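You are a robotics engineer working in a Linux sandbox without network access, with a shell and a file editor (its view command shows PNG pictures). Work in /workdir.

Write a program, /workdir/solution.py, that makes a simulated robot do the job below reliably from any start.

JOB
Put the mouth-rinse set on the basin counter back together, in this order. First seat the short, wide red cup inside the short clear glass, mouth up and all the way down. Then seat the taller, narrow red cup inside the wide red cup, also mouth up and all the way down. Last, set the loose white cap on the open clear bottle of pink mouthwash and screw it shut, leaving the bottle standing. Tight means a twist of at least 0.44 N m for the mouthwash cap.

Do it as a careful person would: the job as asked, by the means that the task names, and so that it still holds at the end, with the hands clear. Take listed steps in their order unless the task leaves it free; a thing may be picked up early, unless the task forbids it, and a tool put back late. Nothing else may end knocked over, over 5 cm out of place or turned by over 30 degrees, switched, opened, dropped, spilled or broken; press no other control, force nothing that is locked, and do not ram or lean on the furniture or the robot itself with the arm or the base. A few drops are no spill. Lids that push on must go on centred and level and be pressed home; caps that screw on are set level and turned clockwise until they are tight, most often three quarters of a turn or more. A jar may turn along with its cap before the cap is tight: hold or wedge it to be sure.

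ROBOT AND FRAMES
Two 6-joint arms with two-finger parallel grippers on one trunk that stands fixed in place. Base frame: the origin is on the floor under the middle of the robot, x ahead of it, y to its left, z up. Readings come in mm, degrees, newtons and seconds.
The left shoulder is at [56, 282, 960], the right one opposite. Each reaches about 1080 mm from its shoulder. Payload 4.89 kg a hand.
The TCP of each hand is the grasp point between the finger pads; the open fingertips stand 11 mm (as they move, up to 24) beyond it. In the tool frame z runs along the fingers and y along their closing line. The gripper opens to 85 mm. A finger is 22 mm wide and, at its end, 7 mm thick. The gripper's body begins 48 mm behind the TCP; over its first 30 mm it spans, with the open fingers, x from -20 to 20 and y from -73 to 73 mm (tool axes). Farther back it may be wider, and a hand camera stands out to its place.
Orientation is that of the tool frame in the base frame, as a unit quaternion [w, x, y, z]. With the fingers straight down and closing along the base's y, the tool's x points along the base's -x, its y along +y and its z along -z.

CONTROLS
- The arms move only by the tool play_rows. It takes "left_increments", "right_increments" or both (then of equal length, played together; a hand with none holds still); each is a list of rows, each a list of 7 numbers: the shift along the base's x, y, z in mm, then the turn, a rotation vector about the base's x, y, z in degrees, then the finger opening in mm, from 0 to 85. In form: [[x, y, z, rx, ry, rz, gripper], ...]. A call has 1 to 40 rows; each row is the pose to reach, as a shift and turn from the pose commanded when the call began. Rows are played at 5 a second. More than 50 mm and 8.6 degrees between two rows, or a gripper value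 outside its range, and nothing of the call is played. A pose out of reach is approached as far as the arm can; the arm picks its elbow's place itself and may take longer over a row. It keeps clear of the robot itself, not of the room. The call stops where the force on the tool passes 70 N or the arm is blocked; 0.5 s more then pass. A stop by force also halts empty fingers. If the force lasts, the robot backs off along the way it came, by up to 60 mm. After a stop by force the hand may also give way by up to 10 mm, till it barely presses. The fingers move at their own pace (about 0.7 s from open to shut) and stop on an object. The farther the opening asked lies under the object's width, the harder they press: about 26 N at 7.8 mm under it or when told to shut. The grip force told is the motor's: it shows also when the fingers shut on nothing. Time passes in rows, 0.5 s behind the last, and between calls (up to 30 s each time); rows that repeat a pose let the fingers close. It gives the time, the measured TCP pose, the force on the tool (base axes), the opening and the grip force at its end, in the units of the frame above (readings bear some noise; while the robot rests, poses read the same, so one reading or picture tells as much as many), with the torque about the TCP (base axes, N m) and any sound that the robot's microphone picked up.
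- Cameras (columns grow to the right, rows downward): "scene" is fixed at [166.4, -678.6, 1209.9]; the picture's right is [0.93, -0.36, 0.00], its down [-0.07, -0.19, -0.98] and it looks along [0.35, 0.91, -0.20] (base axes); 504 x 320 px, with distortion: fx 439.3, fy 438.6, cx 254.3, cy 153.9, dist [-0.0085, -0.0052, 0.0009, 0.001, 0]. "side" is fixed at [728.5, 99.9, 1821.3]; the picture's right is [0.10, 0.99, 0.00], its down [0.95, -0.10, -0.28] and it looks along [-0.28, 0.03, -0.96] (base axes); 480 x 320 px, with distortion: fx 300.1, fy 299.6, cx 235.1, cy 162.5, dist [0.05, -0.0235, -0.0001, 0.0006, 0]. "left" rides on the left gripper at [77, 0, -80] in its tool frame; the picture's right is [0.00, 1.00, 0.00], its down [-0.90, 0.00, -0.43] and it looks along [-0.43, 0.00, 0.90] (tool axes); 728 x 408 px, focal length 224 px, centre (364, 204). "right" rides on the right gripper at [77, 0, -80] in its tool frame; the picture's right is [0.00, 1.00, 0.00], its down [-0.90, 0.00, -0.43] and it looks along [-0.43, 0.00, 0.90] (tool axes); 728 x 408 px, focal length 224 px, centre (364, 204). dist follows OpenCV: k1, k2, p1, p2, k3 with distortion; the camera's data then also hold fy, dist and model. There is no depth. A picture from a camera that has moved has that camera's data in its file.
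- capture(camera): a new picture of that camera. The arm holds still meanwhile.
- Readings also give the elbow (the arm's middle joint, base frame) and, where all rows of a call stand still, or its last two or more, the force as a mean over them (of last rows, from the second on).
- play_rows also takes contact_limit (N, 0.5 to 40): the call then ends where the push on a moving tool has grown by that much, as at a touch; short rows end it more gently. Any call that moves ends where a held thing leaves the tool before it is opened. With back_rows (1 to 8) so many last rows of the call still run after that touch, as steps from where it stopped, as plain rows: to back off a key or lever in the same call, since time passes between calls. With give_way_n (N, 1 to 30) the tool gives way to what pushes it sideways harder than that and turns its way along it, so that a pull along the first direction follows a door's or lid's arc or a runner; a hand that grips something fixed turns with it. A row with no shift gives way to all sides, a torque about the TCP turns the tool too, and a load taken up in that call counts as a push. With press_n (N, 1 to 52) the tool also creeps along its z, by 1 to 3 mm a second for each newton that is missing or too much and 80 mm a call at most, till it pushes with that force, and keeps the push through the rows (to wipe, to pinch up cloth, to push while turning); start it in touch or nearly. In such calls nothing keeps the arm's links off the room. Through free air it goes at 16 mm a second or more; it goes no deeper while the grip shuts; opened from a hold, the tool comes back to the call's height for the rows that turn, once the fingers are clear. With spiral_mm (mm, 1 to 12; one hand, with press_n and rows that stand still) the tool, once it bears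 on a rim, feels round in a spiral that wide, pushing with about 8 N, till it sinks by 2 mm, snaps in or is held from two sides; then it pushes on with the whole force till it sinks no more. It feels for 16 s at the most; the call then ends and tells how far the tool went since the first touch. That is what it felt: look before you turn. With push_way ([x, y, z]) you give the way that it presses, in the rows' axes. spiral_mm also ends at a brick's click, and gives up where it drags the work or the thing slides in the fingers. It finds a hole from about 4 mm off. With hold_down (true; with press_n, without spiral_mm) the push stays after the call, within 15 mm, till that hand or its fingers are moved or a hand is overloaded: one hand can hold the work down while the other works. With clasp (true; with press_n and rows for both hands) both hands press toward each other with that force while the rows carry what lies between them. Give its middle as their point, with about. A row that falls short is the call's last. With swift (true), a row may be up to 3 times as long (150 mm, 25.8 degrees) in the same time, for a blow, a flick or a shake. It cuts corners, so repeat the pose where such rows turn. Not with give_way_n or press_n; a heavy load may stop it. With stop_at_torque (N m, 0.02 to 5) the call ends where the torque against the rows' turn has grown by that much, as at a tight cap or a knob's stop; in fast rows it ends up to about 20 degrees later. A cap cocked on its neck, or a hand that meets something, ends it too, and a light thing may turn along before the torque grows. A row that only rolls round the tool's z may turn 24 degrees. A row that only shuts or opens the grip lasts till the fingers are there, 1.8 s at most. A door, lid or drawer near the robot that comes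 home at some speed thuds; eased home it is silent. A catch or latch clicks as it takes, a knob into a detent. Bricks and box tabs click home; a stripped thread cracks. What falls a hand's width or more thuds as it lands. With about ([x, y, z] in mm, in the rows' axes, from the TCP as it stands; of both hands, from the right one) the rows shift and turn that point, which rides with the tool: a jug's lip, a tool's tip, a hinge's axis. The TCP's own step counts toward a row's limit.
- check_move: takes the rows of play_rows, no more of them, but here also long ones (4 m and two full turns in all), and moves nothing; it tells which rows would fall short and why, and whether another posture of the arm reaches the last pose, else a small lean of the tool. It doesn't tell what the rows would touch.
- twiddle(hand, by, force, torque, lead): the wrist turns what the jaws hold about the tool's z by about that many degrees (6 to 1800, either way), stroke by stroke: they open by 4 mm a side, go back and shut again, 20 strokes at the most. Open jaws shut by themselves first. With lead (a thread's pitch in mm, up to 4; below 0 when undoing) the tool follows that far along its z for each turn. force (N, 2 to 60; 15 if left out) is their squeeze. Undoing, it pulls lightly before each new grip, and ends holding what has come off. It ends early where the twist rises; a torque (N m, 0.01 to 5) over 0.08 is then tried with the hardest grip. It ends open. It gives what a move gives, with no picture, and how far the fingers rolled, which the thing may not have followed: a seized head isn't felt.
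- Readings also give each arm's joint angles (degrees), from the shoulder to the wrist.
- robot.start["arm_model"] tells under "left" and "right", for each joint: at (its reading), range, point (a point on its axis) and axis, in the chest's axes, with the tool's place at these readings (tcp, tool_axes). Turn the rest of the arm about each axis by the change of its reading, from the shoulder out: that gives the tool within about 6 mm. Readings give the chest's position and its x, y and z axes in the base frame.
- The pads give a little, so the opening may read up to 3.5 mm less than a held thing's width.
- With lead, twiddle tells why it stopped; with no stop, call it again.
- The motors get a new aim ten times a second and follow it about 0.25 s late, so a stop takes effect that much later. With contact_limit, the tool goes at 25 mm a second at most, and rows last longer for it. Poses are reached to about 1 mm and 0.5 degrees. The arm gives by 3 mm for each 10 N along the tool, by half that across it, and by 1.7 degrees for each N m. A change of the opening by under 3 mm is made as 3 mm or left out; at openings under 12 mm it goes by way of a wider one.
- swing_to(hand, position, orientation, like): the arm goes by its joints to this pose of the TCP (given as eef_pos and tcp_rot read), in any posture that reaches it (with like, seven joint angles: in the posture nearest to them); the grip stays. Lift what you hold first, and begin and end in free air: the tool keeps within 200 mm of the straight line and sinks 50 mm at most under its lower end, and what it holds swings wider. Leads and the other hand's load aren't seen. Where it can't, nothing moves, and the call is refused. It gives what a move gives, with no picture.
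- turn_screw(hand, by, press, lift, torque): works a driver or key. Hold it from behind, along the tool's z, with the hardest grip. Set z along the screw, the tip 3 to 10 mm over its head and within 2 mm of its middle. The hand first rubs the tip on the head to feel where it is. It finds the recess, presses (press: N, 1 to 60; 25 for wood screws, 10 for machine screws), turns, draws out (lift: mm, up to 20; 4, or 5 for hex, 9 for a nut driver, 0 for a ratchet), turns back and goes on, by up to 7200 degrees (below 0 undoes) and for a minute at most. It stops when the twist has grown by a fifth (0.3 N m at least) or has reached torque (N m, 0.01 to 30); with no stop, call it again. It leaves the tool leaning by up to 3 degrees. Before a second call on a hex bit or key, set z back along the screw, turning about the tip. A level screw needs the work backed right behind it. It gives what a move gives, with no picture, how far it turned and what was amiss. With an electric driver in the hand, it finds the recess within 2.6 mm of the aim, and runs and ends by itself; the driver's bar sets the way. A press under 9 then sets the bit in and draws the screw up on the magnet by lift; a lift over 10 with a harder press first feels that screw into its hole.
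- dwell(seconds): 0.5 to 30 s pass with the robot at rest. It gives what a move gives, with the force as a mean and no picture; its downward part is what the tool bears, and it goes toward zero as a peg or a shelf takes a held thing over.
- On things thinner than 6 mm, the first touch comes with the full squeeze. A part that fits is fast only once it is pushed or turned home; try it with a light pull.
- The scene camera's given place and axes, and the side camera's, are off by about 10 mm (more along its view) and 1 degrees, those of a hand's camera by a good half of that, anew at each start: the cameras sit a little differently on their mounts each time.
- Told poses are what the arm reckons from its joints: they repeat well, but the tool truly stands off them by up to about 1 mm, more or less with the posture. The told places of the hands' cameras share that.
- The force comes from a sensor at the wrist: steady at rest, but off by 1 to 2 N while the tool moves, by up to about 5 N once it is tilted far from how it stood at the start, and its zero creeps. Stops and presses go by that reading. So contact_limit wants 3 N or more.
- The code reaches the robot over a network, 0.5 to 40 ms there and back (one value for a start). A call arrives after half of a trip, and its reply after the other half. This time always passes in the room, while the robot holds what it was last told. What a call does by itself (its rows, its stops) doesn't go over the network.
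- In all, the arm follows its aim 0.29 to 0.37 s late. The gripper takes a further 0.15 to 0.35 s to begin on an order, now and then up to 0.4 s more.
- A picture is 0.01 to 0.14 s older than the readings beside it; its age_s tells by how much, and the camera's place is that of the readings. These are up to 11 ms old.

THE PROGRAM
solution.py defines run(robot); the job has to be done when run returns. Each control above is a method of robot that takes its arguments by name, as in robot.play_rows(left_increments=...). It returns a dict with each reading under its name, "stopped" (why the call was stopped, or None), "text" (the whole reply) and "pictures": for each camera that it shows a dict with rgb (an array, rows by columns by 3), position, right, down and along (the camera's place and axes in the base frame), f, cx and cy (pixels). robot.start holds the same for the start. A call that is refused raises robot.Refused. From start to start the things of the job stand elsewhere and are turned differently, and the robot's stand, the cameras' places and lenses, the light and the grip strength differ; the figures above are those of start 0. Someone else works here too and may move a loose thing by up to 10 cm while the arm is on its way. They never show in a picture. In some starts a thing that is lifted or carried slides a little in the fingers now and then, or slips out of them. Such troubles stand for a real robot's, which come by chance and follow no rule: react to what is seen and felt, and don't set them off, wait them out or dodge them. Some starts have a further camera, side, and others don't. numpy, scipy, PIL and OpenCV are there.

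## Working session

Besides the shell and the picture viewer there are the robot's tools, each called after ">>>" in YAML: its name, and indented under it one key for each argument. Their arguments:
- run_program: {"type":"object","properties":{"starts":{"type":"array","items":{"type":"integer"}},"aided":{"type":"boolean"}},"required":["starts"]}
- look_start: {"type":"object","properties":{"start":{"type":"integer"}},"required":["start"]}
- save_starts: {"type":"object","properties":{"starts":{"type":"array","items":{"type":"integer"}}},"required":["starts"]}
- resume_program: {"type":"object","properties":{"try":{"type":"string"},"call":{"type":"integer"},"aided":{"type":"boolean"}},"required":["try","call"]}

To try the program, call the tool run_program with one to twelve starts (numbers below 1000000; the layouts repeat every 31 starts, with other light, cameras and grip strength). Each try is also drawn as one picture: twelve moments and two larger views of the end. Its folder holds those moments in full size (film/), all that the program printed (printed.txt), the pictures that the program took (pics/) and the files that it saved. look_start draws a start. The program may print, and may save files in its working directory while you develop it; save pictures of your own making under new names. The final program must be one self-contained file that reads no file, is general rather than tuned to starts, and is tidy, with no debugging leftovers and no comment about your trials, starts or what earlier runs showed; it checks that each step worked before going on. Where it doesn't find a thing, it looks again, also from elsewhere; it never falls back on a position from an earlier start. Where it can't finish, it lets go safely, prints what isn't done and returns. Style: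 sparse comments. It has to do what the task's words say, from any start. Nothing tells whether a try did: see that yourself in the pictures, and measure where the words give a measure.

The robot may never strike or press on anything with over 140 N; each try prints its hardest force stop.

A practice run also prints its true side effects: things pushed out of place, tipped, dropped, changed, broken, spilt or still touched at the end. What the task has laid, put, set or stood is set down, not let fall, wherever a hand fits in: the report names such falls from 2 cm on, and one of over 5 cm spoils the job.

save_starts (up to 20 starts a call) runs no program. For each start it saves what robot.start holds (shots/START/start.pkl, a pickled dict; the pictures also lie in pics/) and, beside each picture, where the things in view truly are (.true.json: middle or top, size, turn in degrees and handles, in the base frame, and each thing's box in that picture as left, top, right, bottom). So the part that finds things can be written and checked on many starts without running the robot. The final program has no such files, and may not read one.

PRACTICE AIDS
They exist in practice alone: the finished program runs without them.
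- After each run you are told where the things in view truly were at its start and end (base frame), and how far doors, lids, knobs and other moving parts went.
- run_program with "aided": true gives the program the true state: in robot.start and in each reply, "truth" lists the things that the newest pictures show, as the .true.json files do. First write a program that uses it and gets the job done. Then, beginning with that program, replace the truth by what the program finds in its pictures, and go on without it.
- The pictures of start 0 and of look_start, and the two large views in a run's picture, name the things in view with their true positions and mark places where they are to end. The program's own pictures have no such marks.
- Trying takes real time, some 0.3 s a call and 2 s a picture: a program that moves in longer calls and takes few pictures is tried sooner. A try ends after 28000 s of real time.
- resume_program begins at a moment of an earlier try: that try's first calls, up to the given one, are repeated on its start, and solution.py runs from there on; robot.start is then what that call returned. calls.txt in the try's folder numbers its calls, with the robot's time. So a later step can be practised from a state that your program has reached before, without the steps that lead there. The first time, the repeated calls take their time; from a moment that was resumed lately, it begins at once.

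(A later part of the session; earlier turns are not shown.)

```bash
cd /workdir && cat build.sh && wc -l see.py act.py final.py && cat act.py
```

```text
#!/bin/sh
cat see.py act.py > final.py
if [ "$1" = final ]; then cp final.py solution.py; else cat final.py dev.py $1 > solution.py; fi
python3 -m py_compile solution.py
  304 see.py
  707 act.py
 1011 final.py
 2022 total


def calibrate(views):
    """The camera's offset on its mount, from features that several pictures share."""
    features = []
    for view in views:
        grey = cv2.createCLAHE(2.0, (6, 4)).apply(cv2.cvtColor(view.rgb, cv2.COLOR_RGB2GRAY))
        points, codes = cv2.SIFT_create(1500, contrastThreshold=0.02).detectAndCompute(grey, np.uint8(view.clear))
        rays = np.c_[(np.array([p.pt for p in points]) - view.middle) / view.f, np.ones(len(points))]
        features.append((rays, np.sqrt(codes / codes.sum(1, keepdims=True))))
    pairs = [(i, j, features[i][0][a.queryIdx], features[j][0][a.trainIdx])
             for i, j in itertools.combinations(range(len(views)), 2)
             for a, b in cv2.BFMatcher().knnMatch(features[i][1], features[j][1], 2) if a.distance < 0.8 * b.distance]
    first, second, ray_a, ray_b = map(np.array, zip(*pairs))

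    def misses(mount):
        for view in views:
            view.correct(mount)
        origins, axes = np.array([v.origin for v in views]), np.array([v.axes for v in views])
        a, b = np.einsum('nij,nj->ni', axes[first], ray_a), np.einsum('nij,nj->ni', axes[second], ray_b)
        base = origins[second] - origins[first]
        lines = [np.einsum('nji,nj->ni', axes[k], np.cross(base, ray))[:, :2] for k, ray in ((first, b), (second, a))]
        return views[0].f * (a * np.cross(base, b)).sum(1) / (np.linalg.norm(np.hstack(lines), axis=1) + 1e-9)

    mount = np.zeros(6)
    likely = abs(misses(mount)) < 10
    for scale in (3, 1, 0.5):
        mount = least_squares(lambda m: np.r_[misses(m)[likely], m[:3] / 15, m[3:] / 1.5], mount, loss='cauchy', f_scale=scale).x
    misses(mount)
    return mount


DOWN = np.diag([-1.0, 1.0, -1.0])
AHEAD = np.array([1.0, 0.0, 0.0])
CAMERA, CAMERA_AXIS = np.array([77, 0, -80]), np.array([-0.43, 0, 0.9])
# Balls (x, y, z, radius) in the tool frame: the gripper's body, its camera, and the box opposite the camera.
HAND_BALLS = [(0, 0, -88, 38), (0, 0, -135, 42), (85, 0, -108, 30), (-44, 0, -114, 28)]
PARKED, RESTING = np.array([290, 420, 1310]), np.array([440, -150, 1120])
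LEVEL_WRIST = np.array([-8, -12, 0, 113, 11, -74, 0])
# Shift ahead, yaw, pitch and distance of each view of a sweep.
SWEEP = [(0, 0, 0, 400), (-20, 40, 25, 350), (0, 85, 5, 390), (60, 40, -20, 430),
         (40, 0, 30, 370), (60, -40, -20, 430), (0, -85, 5, 390), (-60, -40, 25, 350)]
SWEEP_CENTRES = np.array([(560, -10, 820), (540, 150, 820), (580, -150, 820)])
THINGS = (WIDE, TALL, CAP, GLASS, BOTTLE)
STANDING, IN_HAND = {CAP: CAP_TOP}, {CAP: CAP_IN_HAND}
# The opening that holds a cup from inside, and how high its foot stands once it is nested.
SPREAD, FLOOR = {WIDE: 31, TALL: 19}, {WIDE: 5, TALL: 9}
CAP_ON_THREAD, LEAD = 207, 3
TIGHT, TIGHT_ENOUGH = 0.58, 0.48


class Unfinished(Exception):
    pass


class Mishap(Exception):
    pass


def facing(yaw, pitch=0):
    """The tool pointing down; a negative pitch leans the wrist toward the camera's side."""
    return spin(UP * yaw) @ spin([0, pitch, 0]) @ DOWN


def heading(v):
    return float(np.degrees(np.arctan2(v[1], v[0])))


def apart(a, b):
    return float(np.linalg.norm((a - b)[:2]))


def surest(poses):
    return max(poses, key=lambda pose: pose.score, default=Pose(np.zeros(3)))


class Hand:
    def __init__(self, robot, readings, side):
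        self.robot, self.readings, self.side = robot, readings, side
        self.model = robot.start['arm_model'][side]
        self.grip, self.mount = 85.0, np.zeros(6)
        self.load, self.inner = None, None

    def read(self, name):
        return np.array(self.readings[f'{self.side}_{name}'], float)

    @property
    def pos(self):
        return self.read('eef_pos')

    @property
    def rot(self):
        return Rotation.from_quat(np.roll(self.read('tcp_rot'), -1)).as_matrix()

    @property
    def opening(self):
        return float(self.read('opening'))

    def forward(self, joints):
        rot, shift, points = np.eye(3), np.array(self.readings['chest position'], float), []
        turns = spin(np.array(self.model['axis']) * (joints - np.array(self.model['at']))[:, None])
        for point, turn in zip(np.array(self.model['point']), turns):
            points.append(rot @ point + shift)
            shift, rot = rot @ (point - turn @ point) + shift, rot @ turn
        return rot @ self.model['tcp'] + shift, rot @ np.array(self.model['tool_axes']).T, np.array(points)

    def bearing(self, pos):
        return heading(pos - np.array(self.model['point'][0]))

    def wrist(self, pos, rot):
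        """Points along the forearm and wrist at a pose, or None if it is out of easy reach."""
        def miss(joints):
            there, turned, _ = self.forward(joints)
            return np.r_[there - pos, 200 * Rotation.from_matrix(turned @ rot.T).as_rotvec(), joints[2]]

        swing = self.bearing(pos) - 10
        roll = (swing - heading(rot[:, 1]) + 270) % 360 - 180
        fit = least_squares(miss, [swing, 25, 0, 80, 105, 90, roll], method='lm', max_nfev=160)
        if fit.cost > 0.5 or not 14 < fit.x[3] < 155 or not 20 < fit.x[5] < 160 or abs(fit.x[6]) > 165:
            return None
        points = self.forward(fit.x)[2]
        return np.array([0.7 * points[4] + 0.3 * points[3], 1.3 * points[4] - 0.3 * points[5], points[4], points[5], points[6]])

    def play(self, rows, **options):
        rows = [[*map(float, row), float(self.grip)] for row in rows]
        self.readings.update(self.robot.play_rows(**{f'{self.side}_increments': rows}, **options))
        stopped = self.readings['stopped']
        if self.load and stopped and 'left the tool' in stopped:
            self.load = None
            raise Mishap('the thing in the hand slipped out')
        return stopped

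    def move(self, pos, rot=None, step=40, rest=1, **options):
        turn = Rotation.from_matrix((self.rot if rot is None else rot) @ self.rot.T).as_rotvec(degrees=True)
        whole = np.r_[pos - self.pos, turn]
        count = int(np.clip(max(np.linalg.norm(whole[:3]) / step, np.linalg.norm(turn) / 8) + 1, 1, 38))
        return self.play([whole * min(k / count, 1) for k in range(1, count + rest + 1)], **options)

    def go(self, pos, rot=None, step=40, rest=1):
        if self.move(pos, rot, step, rest) and self.move(pos, rot, step, rest, contact_limit=8):
            raise Mishap('the way is blocked')
        if np.linalg.norm(self.pos - pos) > 20:
            raise Mishap('the arm falls short')

    def turn_to(self, pos, rot, rest):
        """Takes a wide turn by way of the middle of the wrist's range."""
        if angle(self.rot[:, 1], rot[:, 1]) > 100:
            self.go((self.pos + pos) / 2, facing(self.bearing(pos) - 10), rest=0)
        self.go(pos, rot, rest=rest)

    def feel(self, pos, step=3):
        """Moves slowly toward a place; true if it touched something on the way."""
        return bool(self.move(pos, step=step, contact_limit=4))

    def fingers(self, opening):
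        self.grip = opening
        self.play([np.zeros(6)] * 4)

    def twist(self, degrees, rate, **options):
        count = int(np.ceil(degrees / rate))
        return self.play([np.r_[0, 0, 0, -UP * degrees * k / count] for k in range(1, count + 1)], **options)

    def swing(self, joints):
        """Changes the wrist's posture in legs short enough for swing_to."""
        start = self.read('joint angles')
        for part in (0.25, 0.5, 0.75, 1):
            like = start + (joints - start) * part
            pos, rot, _ = self.forward(like)
            self.readings.update(self.robot.swing_to(hand=self.side, position=pos.tolist(), like=like.tolist(),
                                                     orientation=np.roll(Rotation.from_matrix(rot).as_quat(), 1).tolist()))

    def take(self, shape, pose):
        self.load, self.inner = shape, Pose((pose.centre - self.pos) @ self.rot, self.rot.T @ pose.rot)

    def carried(self):
        return Pose(self.pos + self.rot @ self.inner.centre, self.rot @ self.inner.rot)

    def release(self):
        from_inside = self.grip == SPREAD.get(self.load)
        self.load = None
        self.fingers(0 if from_inside else min(85, self.opening + 21))

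    def look(self):
        picture = self.robot.capture(camera=self.side)['pictures'][self.side]
        return View(picture, self.pos, self.rot, self.opening, self.mount)


class Job:
    def __init__(self, robot):
        readings = dict(robot.start)
        self.left, self.right = Hand(robot, readings, 'left'), Hand(robot, readings, 'right')
        self.things, self.spots = {}, []
        self.level, self.load_seen, self.holding_bottle = None, None, False

    def standing(self, shape, place, floor=0):
        return np.array([place[0], place[1], self.level + floor + shape.height / 2])

    # Moving about

    def risk(self, pos, rot, opening, spare=None, back=np.inf):
        """How far the hand would intrude on the counter, the known things and the crowded row by the wall."""
        wrist = self.right.wrist(pos, rot)
        if wrist is None:
            return np.inf
        half = opening / 2
        pairs = [(half + 4, 4, 9), (half + 6, -18, 12), (half + 16, -42, 18), (half / 2 + 32, -68, 20)]
        balls = np.array([(0, s * y, z, r) for y, z, r in pairs for s in (-1, 1)] + HAND_BALLS)
        centres = np.vstack([pos + balls[:, :3] @ rot.T, wrist]) - UP * self.level
        radii = np.r_[balls[:, 3], [46] * len(wrist)]
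        back = min(back, self.things[BOTTLE].centre[0] + 20)
        gaps = [np.maximum(back - centres[:, 0], centres[:, 2] - 220) - radii,
                (centres[:, 2] - radii)[6 if pos[2] > self.level else len(balls):]]
        for shape, pose in self.things.items():
            if shape is not spare:
                slim = shape.radius * shape.stretch[0]
                for side in {slim - shape.radius, shape.radius - slim}:
                    beside = np.linalg.norm((centres - pose.centre - side * pose.rot[:, 1])[:, :2], axis=1) - slim
                    above = centres[:, 2] - (pose.centre[2] + shape.height / 2 - self.level)
                    gaps.append(np.hypot(beside.clip(0), above.clip(0)) + np.maximum(beside, above).clip(None, 0) - radii)
        return float(((10 - np.concatenate(gaps)).clip(0) ** 2).sum() / 10)

    def safest(self, options, opening, **context):
        """The best of (penalty, position, orientation) options."""
        chosen, least = None, np.inf
        for option in sorted(options, key=lambda o: o[0]):
            if option[0] < least:
                cost = option[0] + self.risk(*option[1:], opening, **context)
                if cost < least:
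                    chosen, least = option[1:], cost
        if chosen is None:
            raise Mishap('the place is out of reach')
        return chosen

    def travel(self, pos, rot):
        """Goes above the small things and in front of the tall ones."""
        hand, start = self.right, self.right.pos
        height = self.level + 115 + (hand.load.height - 20 if hand.load else 0)
        if start[2] < height - 10 and (apart(start, pos) > 12 or angle(hand.rot[:, 1], rot[:, 1]) > 20):
            way_out = -hand.rot[:, 2] if hand.rot[2, 2] < -0.8 else UP
            start = start + way_out * (height - start[2]) / way_out[2]
            hand.go(start, rest=0)
        end = np.r_[pos[:2], max(pos[2], min(height, start[2]))]
        lane = self.things[BOTTLE].centre[0] - 110
        if min(start[2], end[2]) < self.level + 260 and max(start[0], end[0]) > lane and np.linalg.norm(start - end) > 60:
            if start[0] > lane:
                hand.go(np.r_[lane, start[1:]], rest=0)
            hand.turn_to(np.r_[min(end[0], lane), end[1:]], rot, rest=0)
        hand.turn_to(end, rot, rest=2)
        if end[2] > pos[2] + 1:
            hand.go(pos, rot, step=25, rest=2)

    # Finding things

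    def sweep(self, centre):
        views = []
        for ahead, yaw, pitch, distance in SWEEP:
            rot = facing(yaw, pitch)
            self.right.move(centre + ahead * AHEAD - rot @ (CAMERA + distance * CAMERA_AXIS), rot, rest=2)
            views.append(self.right.look())
        return views

    def views_of(self, point, distance, angles):
        views = []
        for yaw, pitch in angles:
            rot = facing(yaw, pitch)
            for away in distance + np.arange(0, 220, 20):
                pos = point - rot @ (CAMERA + away * CAMERA_AXIS)
                if pos[2] > self.level + 110 and self.risk(pos, rot, self.right.grip) < 3:
                    with contextlib.suppress(Mishap):
                        self.travel(pos, rot)
                    views.append(self.right.look())
                    break
        return views or [self.right.look()]

    @staticmethod
    def places(heights, near=None):
        if near is None:
            return grid(np.arange(240, 921, 5), np.arange(-320, 521, 5), heights)
        return grid(near[0] + np.arange(-150, 151, 4), near[1] + np.arange(-150, 151, 4), heights)

    def match(self, shape, views, near=None, fallen=False):
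        """The best match for a thing that stands on the counter or, if it may have fallen, lies there or in the basin."""
        heights = self.level + np.array((40, 80, 120) if shape is BOTTLE else (shape.height / 2,))
        if fallen:
            poses = [shape.rest_on(views, guess, self.level) for guess in shape.guesses(views, self.places(heights + 3, near), 3)]
            sunk = [shape.orient(views, guess) for guess in shape.guesses(views, self.places(self.level + np.arange(-140, 1, 10), near), 2)]
            poses += [pose for pose in sunk if pose.centre[2] < self.level + 8]
        else:
            poses = [STANDING.get(shape, shape).refine(views, Pose(self.standing(shape, guess)), (5, 5, 0), (0, 0, 12 * (shape is BOTTLE)))
                     for guess in shape.guesses(views, self.places(heights, near), 5)]
        if BOTTLE in self.things and shape is not BOTTLE:
            # What seems to lie well behind the bottle is in the mirror.
            poses = [pose for pose in poses if pose.centre[0] < self.things[BOTTLE].centre[0] + 95]
        others = [pose for other, pose in self.things.items() if other is not shape]
        return surest(pose for pose in poses if all(apart(pose.centre, other.centre) > 25 for other in others))

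    def survey(self):
        self.left.go(PARKED, DOWN)
        views = []
        for centre in SWEEP_CENTRES:
            views += self.sweep(centre)
            self.right.mount = calibrate(views)
            feet = []
            for cup in (WIDE, TALL):
                guesses = cup.guesses(views, self.places(centre[2] + np.arange(-60, 121, 15)), 3)
                poses = [cup.refine(views, cup.refine(views, Pose(guess), (6, 6, 12)), (2, 2, 3)) for guess in guesses]
< truncated lines 316-391 >
...nd = self.right
        hand.fingers(opening)
        hand.take(shape, self.things[shape])
        hand.inner.centre[1] = 0
        self.load_seen, _ = self.see_load(hand.inner)
        hand.go(hand.pos + 40 * UP, step=15, rest=2)

    def follow_load(self):
        """Allows for a slide in the fingers since the last look."""
        hand, before = self.right, self.load_seen
        now, gain = self.see_load(before)
        if gain > 0.07:
            slid = turn_onto(before.axis, now.axis) if angle(before.axis, now.axis) > 4 else np.eye(3)
            hand.inner, self.load_seen = Pose(hand.inner.centre + now.centre - before.centre, slid @ hand.inner.rot), now

    def placing(self, seat, rot):
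        """The hand's pose near an orientation that brings its load upright onto a seat."""
        inner = self.right.inner
        rot = turn_onto(rot @ inner.axis, UP) @ rot
        return seat - rot @ inner.centre, rot

    def stand_up(self, shape):
        """Takes a fallen thing by its sides and sets it on a free spot, turned toward upright."""
        hand, pose = self.right, self.things[shape]
        sunk = pose.centre[2] < self.level + 8
        opening = min(85, 2 * shape.radius + 20)
        options = []
        for lean, side, way in itertools.product((0, 15, 30), range(0, 360, 45), (-1, 1)):
            along = spin(UP * side) @ spin([0, lean, 0]) @ -UP
            across = way * unit(np.cross(along, pose.axis + 0.02 * spin(UP * side) @ AHEAD))
            rot = np.c_[np.cross(across, along), across, along]
            tips = [(x, y, tip_length(2 * shape.radius)) for x in (-11, 11) for y in (-opening / 2 - 7, opening / 2 + 7)]
            lift = max(2, -(tips @ rot[2]).min() - shape.radius + 3)
            _, awkward = self.righting(rot.T @ pose.axis)
            options.append((awkward / 3 + lift + 60 * abs(across[2]) * (not sunk), pose.centre - lift * along, rot))
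        pos, rot = self.safest(options, opening, spare=shape, back=pose.centre[0] + 40 if sunk else np.inf)
        hand.grip = opening
        self.travel(pos - rot[:, 2] * (self.level + 120 - pos[2]) / -rot[2, 2], rot)
        hand.go(pos - 55 * rot[:, 2], rot, step=25)
        if hand.feel(pos, step=5):
            hand.go(hand.pos - 4 * rot[:, 2])
        hand.fingers(0 if shape is CAP else shape.r.sum() - 1)
        if hand.opening < 25:
            raise Mishap(f'the fingers missed the {shape.name}')
        hand.take(shape, pose)
        self.put_down()
        if not self.inspect(shape, self.things[shape].centre):
            raise Mishap(f'the {shape.name} rolled away')

    @staticmethod
    def righting(axis):
        """The pitch at which to set down a thing with this axis in the tool frame, and how far that is from standing it up."""
        needed = np.degrees(np.arctan2(axis[0], -axis[2]))
        ways = []
        for lacking in (0, 90, -90):
            pitch = np.clip(needed - lacking, -30, 62)
            ways.append((pitch, 2 * abs(needed - lacking - pitch) + 105 * (lacking != 0)))
        return min(ways, key=lambda way: way[1])

    def put_down(self):
        hand = self.right
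        shape, (pitch, _) = hand.load, self.righting(hand.inner.axis)
        options = []
        for rank, spot in enumerate(self.spots):
            crowd = sum(max(0, other.radius + 55 - apart(spot, pose.centre)) for other, pose in self.things.items() if other is not shape)
            for turn in range(-60, 61, 20):
                rot = facing(hand.bearing(spot) + turn, pitch)
                options.append((10 * rank + 3 * crowd + abs(turn) / 10, self.standing(shape, spot) - rot @ hand.inner.centre, rot))
        pos, rot = self.safest(options, hand.opening + 20, spare=shape)
        self.travel(pos + 35 * UP, rot)
        hand.feel(pos - 25 * UP, step=2)
        self.things[shape] = hand.carried()
        hand.release()
        hand.go(hand.pos + 100 * UP, step=25)

    def attempt(self, shape, place, placed):
        """Places a loose thing; after a mishap, finds it, stands it up and begins anew."""
        for retry in range(10):
            try:
                if self.right.load:
                    self.put_down()
                if retry:
                    last = self.right.pos
                    if placed(shape):
                        return
                    self.find(shape, last)
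                for _ in range(5):
                    if self.things[shape].tilt < 20 and self.things[shape].centre[2] > self.level + 8:
                        place(shape)
                        if placed(shape):
                            return
                        raise Mishap(f'the {shape.name} does not sit right')
                    self.stand_up(shape)
            except Mishap as mishap:
                print(f'Looking again, since {mishap}.')
        raise Unfinished(f'the {shape.name} could not be put in its place')

    # The cups

    def cup_seat(self, cup):
        return self.standing(cup, self.things[GLASS].centre, FLOOR[cup])

    def look_past_load(self, over, rot):
        """From beside the place over the glass, the camera shows both the glass and the cup in the hand."""
        hand = self.right
        asides = [over + side * 75 * rot[:, 1] for side in (-1, 1)]
        costs = [apart(hand.pos, aside) / 30 + self.risk(aside, rot, hand.grip, spare=hand.load) for aside in asides]
        for k in np.argsort(costs):
            if costs[k] < min(costs) + 15:
                self.travel(asides[k], rot)
                self.follow_load()
                if self.in_place(GLASS):
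                    return
        raise Mishap('the glass is not where it was')

    def nest(self, cup):
        hand = self.right
        stances = [(abs(yaw) / 10 - pitch, yaw, pitch) for yaw in range(-75, 76, 15) for pitch in (0, -8, -15)]
        self.reach_for(cup, cup.height / 2 + 4, 0, stances)
        self.pick_up(cup, SPREAD[cup])
        turned = {yaw: spin(UP * (yaw + 90 - heading(hand.rot[:, 1]))) @ hand.rot for yaw in range(-90, 91, 15)}
        pos, rot = self.safest([(abs(yaw) / 10, *self.placing(self.cup_seat(cup), rot)) for yaw, rot in turned.items()], SPREAD[cup], spare=cup)
        clear = GLASS.height + 10 - FLOOR[cup]
        for _ in range(3):
            self.look_past_load(pos + (clear + 35) * UP, rot)
            pos, rot = self.placing(self.cup_seat(cup), rot)
            hand.go(pos + (clear + 20) * UP, rot, step=25)
            hand.go(pos + clear * UP, rot, step=15)
            hand.feel(pos - 12 * UP, step=2.5)
            if hand.pos[2] < pos[2] + 9:
                self.things[cup] = hand.carried()
                hand.release()
                hand.go(hand.pos - 45 * rot[:, 2], step=10)
                return
            hand.go(pos + (clear + 20) * UP, step=15)
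        raise Mishap(f'the {cup.name} does not go in')

    def seated(self, cup):
        """Looks whether the cup's rim stands within the glass, as low as the floor under it allows."""
        for _ in range(2):
            seat = self.cup_seat(cup)
            views = self.views_of(seat + UP * cup.height / 2, 215, [(0, -15), (65, -10), (-55, -10)])
            glass = GLASS.search(views, [self.things[GLASS]], (9, 9, 0), 3, (2, 2, 0))
            rim = RIMS[cup].search(views, [Pose(seat)], (12, 12, 12), 4, (2, 2, 2))
            if glass.score > 0.8 * GLASS.enough:
                self.things[GLASS] = glass
                break
            self.find(GLASS, seat)
        if rim.score < RIMS[cup].enough or abs(rim.centre[2] - seat[2]) > 5 or apart(rim.centre, glass.centre) > 16:
            return False
        self.things.pop(cup, None)
        return True

    # The cap

    def measure_bottle(self):
        self.right.grip = 70
        for _ in range(3):
            old = self.things[BOTTLE]
            views = self.views_of(old.centre + 65 * UP, 190, [(-60, -8), (-25, -15), (15, -15), (60, -10)])
            body = BOTTLE.search(views, [old], (9, 9, 0), 3, (2, 2, 1), (0, 0, 6))
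            neck = NECK.refine(views, body, (2, 2, 1))
            if len(views) > 1 and max(body.score, neck.score) > BOTTLE.enough:
                self.things[BOTTLE] = neck
                return
            self.find(BOTTLE, old.centre)
        raise Unfinished('the bottle cannot be made out')

    def cap_seat(self):
        return np.r_[self.things[BOTTLE].centre[:2], self.level + CAP_ON_THREAD]

    def cap_stance(self):
        """The yaw and the least lean with which the hand reaches the cap on the bottle through a whole stroke."""
        over = self.cap_seat() + 32 * UP
        yaw = self.right.bearing(over) - 10
        for pitch in (0, -5, -10, -15, -20):
            if all(self.right.wrist(over, facing(yaw + turn, pitch)) is not None for turn in (-45, 45)):
                return yaw, pitch
        raise Unfinished('the bottle is out of reach')

    def set_cap(self, cap):
        hand = self.right
        self.measure_bottle()
        yaw, pitch = self.cap_stance()
        self.reach_for(cap, 7, 66, [(abs(turn - 15) / 10, turn, pitch) for turn in range(-75, 91, 15)])
        self.pick_up(cap, 0)
        pos, rot = self.placing(self.cap_seat(), facing(yaw + 20, pitch))
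        before = pos + 95 * unit((hand.pos - pos) * [1, 1, 0])
        self.travel(np.r_[before[:2], self.level + 135], rot)
        hand.go(before + 34 * UP, rot, rest=2)
        self.follow_load()
        for shift in [np.zeros(3)] * 2 + [spin(UP * way) @ AHEAD * 2.5 for way in (0, 180, 90, 270)]:
            seat = self.cap_seat() + shift
            hand.go(*self.placing(seat + 22 * UP, rot), step=25, rest=2)
            self.follow_load()
            pos, rot = self.placing(seat, rot)
            hand.go(pos + 16 * UP, rot, rest=2)
            hand.feel(pos - 12 * UP, step=1.5)
            if abs(hand.pos[2] - pos[2]) > 3:
                self.follow_load()
            if hand.carried().centre[2] < seat[2] + 5:
                hand.release()
                hand.go(hand.pos + 50 * UP - 25 * spin(UP * yaw) @ AHEAD, facing(yaw, -12), step=15)
                return
            hand.go(hand.pos + 12 * UP, step=5)
        raise Mishap('the cap does not go onto the neck')

    def capped(self, cap=CAP):
        """Looks whether the cap sits level on the neck."""
        seat = self.cap_seat()
        self.right.grip = 70
        views = self.views_of(seat, 150, [(-45, -10), (0, -15), (55, -10)])
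        top = CAP_TOP.search(views, [Pose(seat)], (16, 16, 12), 4, (2, 2, 2))
        pose = cap.refine(views, top, (1, 1, 1), (3, 3, 0))
        if top.score < 0.8 * CAP_TOP.enough or abs(pose.centre[2] - seat[2]) > 12 or pose.tilt > 10:
            return False
        self.things[cap] = pose
        self.things[BOTTLE].centre[:2] = pose.centre[:2]
        return True

    def hold_bottle(self):
        """The left hand takes the bottle across its width, sloping so that it passes over the cups."""
        hand = self.left
        hand.swing(LEVEL_WRIST)
        for _ in range(3):
            bottle = self.things[BOTTLE]
            rot = spin(UP * (heading(bottle.rot[:, 0]) - 5)) @ spin([0, 14, 0]) @ np.array([[0, 0, 1], [0, -1, 0], [1, 0, 0]])
            pos = np.r_[bottle.centre[:2], self.level + 127] + 7 * rot[:, 2]
            hand.grip = 85
            hand.go(pos - 130 * rot[:, 2] + 90 * UP, rot)
            hand.go(pos - 70 * rot[:, 2], rot, step=25, rest=2)
            self.holding_bottle = True
            if not hand.feel(pos, step=5) or np.linalg.norm(hand.pos - pos) < 6:
                hand.fingers(0)
                if hand.opening > 68:
                    return
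            self.free_bottle()
            self.measure_bottle()
        raise Unfinished('the bottle cannot be held')

    def free_bottle(self):
        hand = self.left
        hand.fingers(85)
        hand.go(hand.pos - 110 * hand.rot[:, 2], step=20)
        hand.go(hand.pos + 110 * UP)
        hand.go(*hand.forward(LEVEL_WRIST)[:2])
        self.holding_bottle = False

    def tighten(self):
        """Turns the cap stroke by stroke, and returns the twist that it took."""
        hand = self.right
        if not self.capped():
            raise Unfinished('the cap is not on the neck')
        yaw, pitch = self.cap_stance()
        pos, rot = self.cap_seat() + 7 * UP, facing(yaw + 45, pitch)
        hand.grip = 60
        hand.go(pos + 45 * UP - 12 * spin(UP * yaw) @ AHEAD, facing(yaw + 45, pitch - 5))
        hand.go(pos + 28 * UP, rot, step=10)
        hand.feel(pos, step=5)
        twist = 0
        for _ in range(8):
            hand.fingers(0)
            if hand.opening < 30 or self.left.opening < 60:
                raise Unfinished('the cap or the bottle is not held')
            zero = hand.read('torque')[2]
            if hand.twist(90, 4, press_n=5, push_way=[0, 0, -1], stop_at_torque=0.25):
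                for _ in range(10):
                    hand.twist(3, 1.5)
                    twist = max(twist, hand.read('torque')[2] - zero)
                    if twist > TIGHT:
                        break
                if twist > TIGHT_ENOUGH:
                    return twist
            hand.fingers(56)
            hand.go(pos, rot, rest=2)
        raise Unfinished('the cap does not get tight')

    def withdraw(self):
        """Sets down what is held and takes both hands away."""
        hand = self.right
        if hand.load:
            self.put_down()
        if self.holding_bottle:
            hand.fingers(62)
            hand.go(hand.pos + 22 * UP, step=10, rest=0)
            hand.go(hand.pos + [-30, -10, 28], step=15, rest=0)
            hand.go(hand.pos + [-130, -130, 60], facing(0))
            self.free_bottle()

    def shut_bottle(self):
        self.attempt(CAP, self.set_cap, self.capped)
        self.hold_bottle()
        twist = self.tighten()
        self.withdraw()
        if not self.capped():
            raise Unfinished('the cap is not on the bottle')
        print(f'The cap is shut with {twist:.2f} N m.')

    def check_cups(self):
        if not self.seated(TALL):
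            raise Unfinished('the cups are no longer seated')

    def rest(self):
        self.withdraw()
        if BOTTLE in self.things:
            self.travel(RESTING, DOWN)


def run(robot):
    job = Job(robot)
    steps = {'find the things': job.survey,
             'seat the wide cup': lambda: job.attempt(WIDE, job.nest, job.seated),
             'seat the tall cup': lambda: job.attempt(TALL, job.nest, job.seated),
             'shut the bottle': job.shut_bottle,
             'check the cups': job.check_cups}
    troubles = (Unfinished, Mishap, robot.Refused)
    try:
        for name in list(steps):
            steps[name]()
            del steps[name]
    except troubles as trouble:
        print(f'Stopped, since {trouble}. Not done: {", ".join(steps)}.')
    try:
        job.rest()
    except troubles as trouble:
        print(f'The hands are not quite clear, since {trouble}.')
```

```bash
cd /workdir && cat see.py
```

```text
import contextlib
import itertools

import cv2
import numpy as np
from scipy.ndimage import maximum_filter
from scipy.optimize import least_squares
from scipy.spatial.transform import Rotation

UP = np.array([0.0, 0.0, 1.0])
RNG = np.random.default_rng(0)


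def unit(v):
    return v / (np.linalg.norm(v, axis=-1, keepdims=True) + 1e-9)


def spin(vector):
    return Rotation.from_rotvec(vector, degrees=True).as_matrix()


def turn_onto(a, b):
    return Rotation.align_vectors([b], [a])[0].as_matrix()


def angle(a, b):
    return float(np.degrees(np.arccos(np.clip(unit(a) @ unit(b), -1, 1))))


def grid(*ranges):
    return np.stack(np.meshgrid(*ranges, indexing='ij'), -1).astype(float)


def tip_length(opening):
    return np.sqrt(57.1 ** 2 - (opening / 2 - 4.9) ** 2) - 32


class View:
    """A hand camera's picture with its colour channels and the mask of the gripper."""

    def __init__(self, picture, tcp, tool, opening, mount):
        self.rgb, self.f = picture['rgb'], picture['f']
        self.middle = np.array([picture['cx'], picture['cy']]) - 0.5
        self.told_origin = np.array(picture['position'], float)
        self.told_axes = np.array([picture['right'], picture['down'], picture['along']], float).T
        self.correct(mount)
        self.cache = {}
        self.clear = np.ones(self.rgb.shape[:2], np.float32)
        half, tip = opening / 2, tip_length(opening)
        parts = [([-20, 24], [(-38, -50), (38, -50), (-45, -72), (45, -72)])]
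        for s in (-1, 1):
            finger = [(half - 1, tip + 1), (half + 9, tip + 1), (half - 1, tip - 40), (half + 15, tip - 40)]
            links = [(half + 2, tip - 40), (half + 30, tip - 50), (half / 2 + 50, -72), (5, -72)]
            parts += [([-12, 12], [(s * y, z) for y, z in finger]), ([-19, 19], [(s * y, z) for y, z in links])]
        for xs, corners in parts:
            uv = self.project(tcp + np.array([(x, y, z) for x in xs for y, z in corners]) @ tool.T)
            cv2.fillConvexPoly(self.clear, cv2.convexHull(np.int32(uv.clip(-2000, 3000))), 0)

    def correct(self, mount):
        self.origin = self.told_origin + self.told_axes @ mount[:3]
        self.axes = self.told_axes @ spin(mount[3:])

    def ride_with(self, tcp, tool):
        """From now on, places are meant in the tool's frame."""
        self.origin, self.axes = (self.origin - tcp) @ tool, tool.T @ self.axes

    def hide(self, shape, pose):
        points, normals, _ = shape.contour((self.origin - pose.centre) @ pose.rot)
        cv2.fillConvexPoly(self.clear, cv2.convexHull(np.int32(self.project(pose.centre + (points + 3 * normals) @ pose.rot.T))), 0)

    def project(self, points):
        q = (points - self.origin) @ self.axes
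        return q[..., :2] / np.maximum(q[..., 2:], 1) * self.f + self.middle

    def scale(self, point):
        return self.f / max((point - self.origin) @ self.axes[:, 2], 30)

    def channel(self, name, blur):
        if (name, blur) not in self.cache:
            logs = np.log(cv2.GaussianBlur(np.float32(self.rgb), (0, 0), 0.6) + 12)
            r, g, b = cv2.split(logs - np.median(logs[logs[..., 1] > np.median(logs[..., 1])], 0))
            image = {'light': (r + g + b) / 3,
                     'red': (r - g + np.minimum(2 * (b - g) + 0.3, 0) * (r - g < 0.6)).clip(0.1, 1),
                     'deep red': (r - g).clip(0.1, 2),
                     'warm': r - b,
                     'pink': ((r + b) / 2 - g).clip(-0.1, 0.2),
                     'white': (b - r + 0.04).clip(0, 0.2) * (2.5 * (g + 1.3)).clip(0, 1)}[name]
            self.cache[name, blur] = cv2.GaussianBlur(image, (0, 0), blur)
        return self.cache[name, blur]

    @staticmethod
    def sample(image, uv):
        return cv2.remap(image, np.float32(uv), None, cv2.INTER_LINEAR)

    def step(self, name, uv, outward, gap):
        image = self.channel(name, gap / 2)
        return self.sample(image, uv - outward * gap) - self.sample(image, uv + outward * gap)


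class Pose:
    def __init__(self, centre, rot=np.eye(3), score=0.0):
        self.centre, self.rot, self.score = np.array(centre, float), rot, score

    @property
    def axis(self):
        return self.rot[:, 2]

    @property
    def tilt(self):
        return angle(self.axis, UP)


class Shape:
    """A solid of revolution, given by (height, radius) pairs; depth flattens it along its own x."""
    AROUND = np.array([(np.cos(a), np.sin(a), 0) for a in np.arange(32) * np.pi / 16])
    colour, contrast, creases, enough = None, 1.0, False, 0.5

    def __init__(self, name, profile, depth=1.0, lowest=0):
        self.name, self.profile = name, profile
        self.z, self.r = np.array(profile, float).T
        self.height, self.radius = self.z[-1], self.r.max()
        self.z -= self.height / 2
        self.stretch, self.lowest = np.array([depth, 1, 1]), self.z[0] + lowest

    def contains(self, points):
        return np.hypot(points[..., 0], points[..., 1]) < np.interp(points[..., 2], self.z, self.r, 0, 0)

    def contour(self, eye):
        """Points of the edges seen from eye, their outward directions, and which lie on the outline."""
        eye = eye / self.stretch
        bearing, away = np.arctan2(eye[1], eye[0]), np.hypot(eye[0], eye[1]) + 1e-6
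        slopes = np.diff(self.r) / np.diff(self.z)
        faces = [-UP] + [unit(self.AROUND - slope * UP) for slope in slopes] + [UP]
        convex = np.r_[True, np.diff(slopes) < 0, True]
        points, normals, outline = [], [], []
        for i, (z, r) in enumerate(zip(self.z, self.r)):
            ring = r * self.AROUND + z * UP
            below, above = (((eye - ring) * face).sum(1) > 0 for face in faces[i:i + 2])
            keep = (below ^ above) | (below & above & self.creases & convex[i])
            across = unit(np.cross(np.cross(UP, self.AROUND), eye - ring))
            side = np.where(below ^ above, (across * (faces[i] + faces[i + 1])).sum(1), (across * self.AROUND).sum(1))
            points += [ring[keep]]
            normals += [(across * np.sign(side)[:, None])[keep]]
            outline += [(below ^ above)[keep]]
        for i, slope in enumerate(slopes):
            cosine = (self.r[i] + slope * (eye[2] - self.z[i])) / away
            count = int((self.z[i + 1] - self.z[i]) * away / np.linalg.norm(eye) / 4)
            if abs(cosine) < 1 and count:
                rise = (np.arange(count)[:, None] + 0.5) / count * (self.z[i + 1] - self.z[i])
                for a in bearing + np.arccos(cosine) * np.array([-1, 1]):
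                    out = np.array([np.cos(a), np.sin(a), 0])
                    points += [(self.r[i] + slope * rise) * out + (self.z[i] + rise) * UP]
                    normals += [np.tile(unit(out - slope * UP), (count, 1))]
                    outline += [np.ones(count, bool)]
        points, normals, outline = (np.concatenate(a) for a in (points, normals, outline))
        sight = unit(eye - points)[:, None] * np.arange(-60, 61, 4)[:, None]
        outline &= ~self.contains((points + normals)[:, None] + sight).any(1)
        visible = ~self.contains(points[:, None] + sight[:, 17:]).any(1)
        keep = (outline | visible & self.creases) & (points[:, 2] >= self.lowest)
        return points[keep] * self.stretch, normals[keep] / self.stretch, outline[keep]

    def evidence(self, view, uv, outward, outline, gap, scale):
        return np.tanh(view.step(self.colour, uv, outward, gap) / self.contrast)

    def rate(self, views, pose, shifts, turns, gap):
        """How well the pictures show this shape at each of many poses near one pose, from 0 to 1."""
        total, seen, possible = 0, 0, 0
        for view in views:
            points, normals, outline = self.contour((view.origin - pose.centre) @ pose.rot)
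            points = points @ pose.rot.T
            outward = unit(view.project(pose.centre + points + normals @ pose.rot.T * 0.1) - view.project(pose.centre + points))
            uv = view.project((pose.centre + shifts)[:, None] + points @ turns.swapaxes(-1, -2))
            clear = view.sample(view.clear, uv)
            total += (self.evidence(view, uv, outward, outline, gap, view.scale(pose.centre)) * clear).sum(1)
            seen += clear.sum(1)
            possible = max(possible, len(points))
        return total / np.maximum(seen, 0.5 * possible)

    def score(self, views, pose):
        return float(self.rate(views, pose, np.zeros((1, 3)), np.eye(3), 1.5)[0])

    def refine(self, views, pose, shift, turn=(0, 0, 0), gaps=(3, 3, 2, 2, 1, 1, 1, 1)):
        """Random search about a pose; shift and turn give the spread along and about the base axes."""
        spread = np.diag(np.r_[shift, turn].astype(float))
        for gap in gaps:
            steps = RNG.standard_normal((160, 6)) @ spread
            steps[0] = 0
            best = steps[np.argsort(-self.rate(views, pose, steps[:, :3], spin(steps[:, 3:]), gap))[:12]]
            mean = best.mean(0)
            pose = Pose(pose.centre + mean[:3], spin(mean[3:]) @ pose.rot)
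            spread = 0.45 * spread + 0.55 * np.diag(best.std(0)) + 0.2 * np.diag(abs(mean))
        pose.score = self.score(views, pose)
        return pose

    def search(self, views, poses, reach, pace, shift, turn=(0, 0, 0)):
        """Tries each pose over a grid of shifts, then refines the best ones."""
        shifts = grid(*[np.arange(-r, r + 1, pace) for r in reach]).reshape(-1, 3)
        starts = []
        for pose in poses:
            scores = self.rate(views, pose, shifts, np.eye(3), 3)
            starts.append(Pose(pose.centre + shifts[scores.argmax()], pose.rot, scores.max()))
        starts.sort(key=lambda start: -start.score)
        return max((self.refine(views, start, shift, turn) for start in starts[:6]), key=lambda pose: pose.score)

    def orient(self, views, near):
        """The pose of a thing near a place, whichever way up it is."""
        poses = [Pose(near, spin(UP * 360 * k / count) @ spin([0, tilt, 0]))
                 for tilt, count in ((0, 1), (35, 8), (68, 12), (99, 14), (135, 10), (180, 1)) for k in range(count)]
        return self.search(views, poses, (12, 12, 12), 4, (3, 3, 3), (10, 10, 10))

    def rest_on(self, views, near, level):
        """The pose of a thing that stands, lies or is upside down on a flat top."""
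        lying = 90 + np.degrees(np.arctan2(self.r[0] - self.r[-1], self.height)) * (1.7 if self.creases else 1)
        ways = [(0, 0, self.height / 2), (0, 180, self.height / 2)] + [(yaw, lying, self.r[:2].mean()) for yaw in range(0, 360, 20)]
        poses = [Pose([near[0], near[1], level + z], spin(UP * yaw) @ spin([0, tilt, 0])) for yaw, tilt, z in ways]
        return self.search(views, poses, (18, 18, 0), 3, (2, 2, 0), (0, 0, 8))

    def blobs(self, views, places):
        """How much each place of a grid looks like a patch of this shape's colour in all pictures."""
        total, seen = 0, 0
        for view in views:
            uv = view.project(places).reshape(len(places), -1, 2)
            size = round(0.6 * self.radius * view.scale(places.mean((0, 1, 2))))
            patch = view.channel(self.colour, size / 2 + 1) - view.channel(self.colour, 2 * size + 2)
            clear = view.sample(view.clear, uv)
            total += np.tanh(view.sample(patch, uv) / self.contrast) * clear
            seen += clear
        return (total / np.maximum(seen, 0.6 * len(views))).reshape(places.shape[:3])

    def guesses(self, views, places, count):
        votes = self.blobs(views, places)
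        peaks = np.argwhere((votes == maximum_filter(votes, (9, 9, 5))) & (votes > 0.05))
        return [places[tuple(p)] for p in sorted(peaks, key=lambda p: -votes[tuple(p)])[:count]]


class Cup(Shape):
    colour, contrast, enough = 'red', 0.25, 0.53

    def filled(self, view, pose):
        """The share of the outline's inside that is red."""
        points = self.contour((view.origin - pose.centre) @ pose.rot)[0] @ pose.rot.T
        uv = view.project(pose.centre + np.array([0.5, 0.8])[:, None, None] * points)
        return np.average(view.sample(view.channel('red', 1), uv) > 0.2, weights=view.sample(view.clear, uv) + 1e-6)


class Bottle(Shape):
    colour, contrast, enough = 'pink', 0.06, 0.36


class Cap(Shape):
    colour, contrast, creases, enough = 'white', 0.06, True, 0.38

    def evidence(self, view, uv, outward, outline, gap, scale):
        white = np.tanh(view.step('white', uv, outward, gap) / self.contrast)
        light = np.tanh(abs(view.step('light', uv, outward, gap)) / 0.25)
        inside = view.sample(view.channel('white', 1.5), 0.7 * uv + 0.3 * uv.mean(1, keepdims=True))
        around = 1.6 * uv - 0.6 * uv.mean(1, keepdims=True)
        counter = (view.sample(view.channel('white', 1.5), around) < 0.08) & (view.sample(view.channel('light', 1.5), around) > -0.8)
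        return np.where(outline, (white + light) / 2, light) * (0.2 + inside / 0.1).clip(0, 1) * (0.4 + 0.6 * counter.mean(1, keepdims=True))


class ShadedCap(Shape):
    creases, enough = True, 0.55

    def evidence(self, view, uv, outward, outline, gap, scale):
        edge = np.hypot(view.step('light', uv, outward, gap) / 0.3, view.step('warm', uv, outward, gap) / 0.1)
        return np.tanh(edge * np.where(outline, 1, 2.5))


class Rim(Shape):
    colour, contrast, enough = 'deep red', 0.35, 0.38

    def contour(self, eye):
        return self.r[-1] * self.AROUND + self.z[-1] * UP, self.AROUND, np.ones(len(self.AROUND), bool)


class Top(Rim):
    colour, contrast, enough = 'white', 0.06, 0.5


class Glass(Rim):
    """The rim shows as a dark line, or as a bright one before a dark ground."""
    enough = 0.38

    def evidence(self, view, uv, outward, outline, gap, scale):
        image = view.channel('light', round(max(gap / 2, 0.8 * scale), 1))
        reach = outward * (gap + 1 + 2 * scale)
        inside, rim, outside = (view.sample(image, uv + side * reach) for side in (-1, 0, 1))
        dark, bright = np.minimum(inside, outside) - rim, (rim - np.maximum(inside, outside)) * (outside < -0.8)
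        return np.tanh(np.maximum(dark, bright).clip(0) / 0.12)

    def blobs(self, views, places):
        pose = Pose(places.mean((0, 1, 2)))
        return np.array([self.rate(views, pose, row.reshape(-1, 3) - pose.centre, np.eye(3), 2) for row in places]).reshape(places.shape[:3])


WIDE = Cup('wide cup', [(0, 21.7), (49.5, 26.4)])
TALL = Cup('tall cup', [(0, 13.6), (67.5, 21.4)])
GLASS = Glass('glass', [(0, 32), (64.5, 34)])
CAP = Cap('cap', [(0, 20.6), (19, 20.6), (20, 18.8), (39.5, 17)])
BOTTLE = Bottle('bottle', [(0, 33.5), (15, 37.5), (128, 38), (150, 33), (172, 23.7), (183.5, 16), (196.5, 16.7)], depth=45 / 78)
NECK = Bottle('neck', BOTTLE.profile, depth=45 / 78, lowest=150)
CAP_TOP, CAP_IN_HAND = Top('cap', CAP.profile), ShadedCap('cap', CAP.profile)
RIMS = {cup: Rim(cup.name, cup.profile) for cup in (WIDE, TALL)}
```

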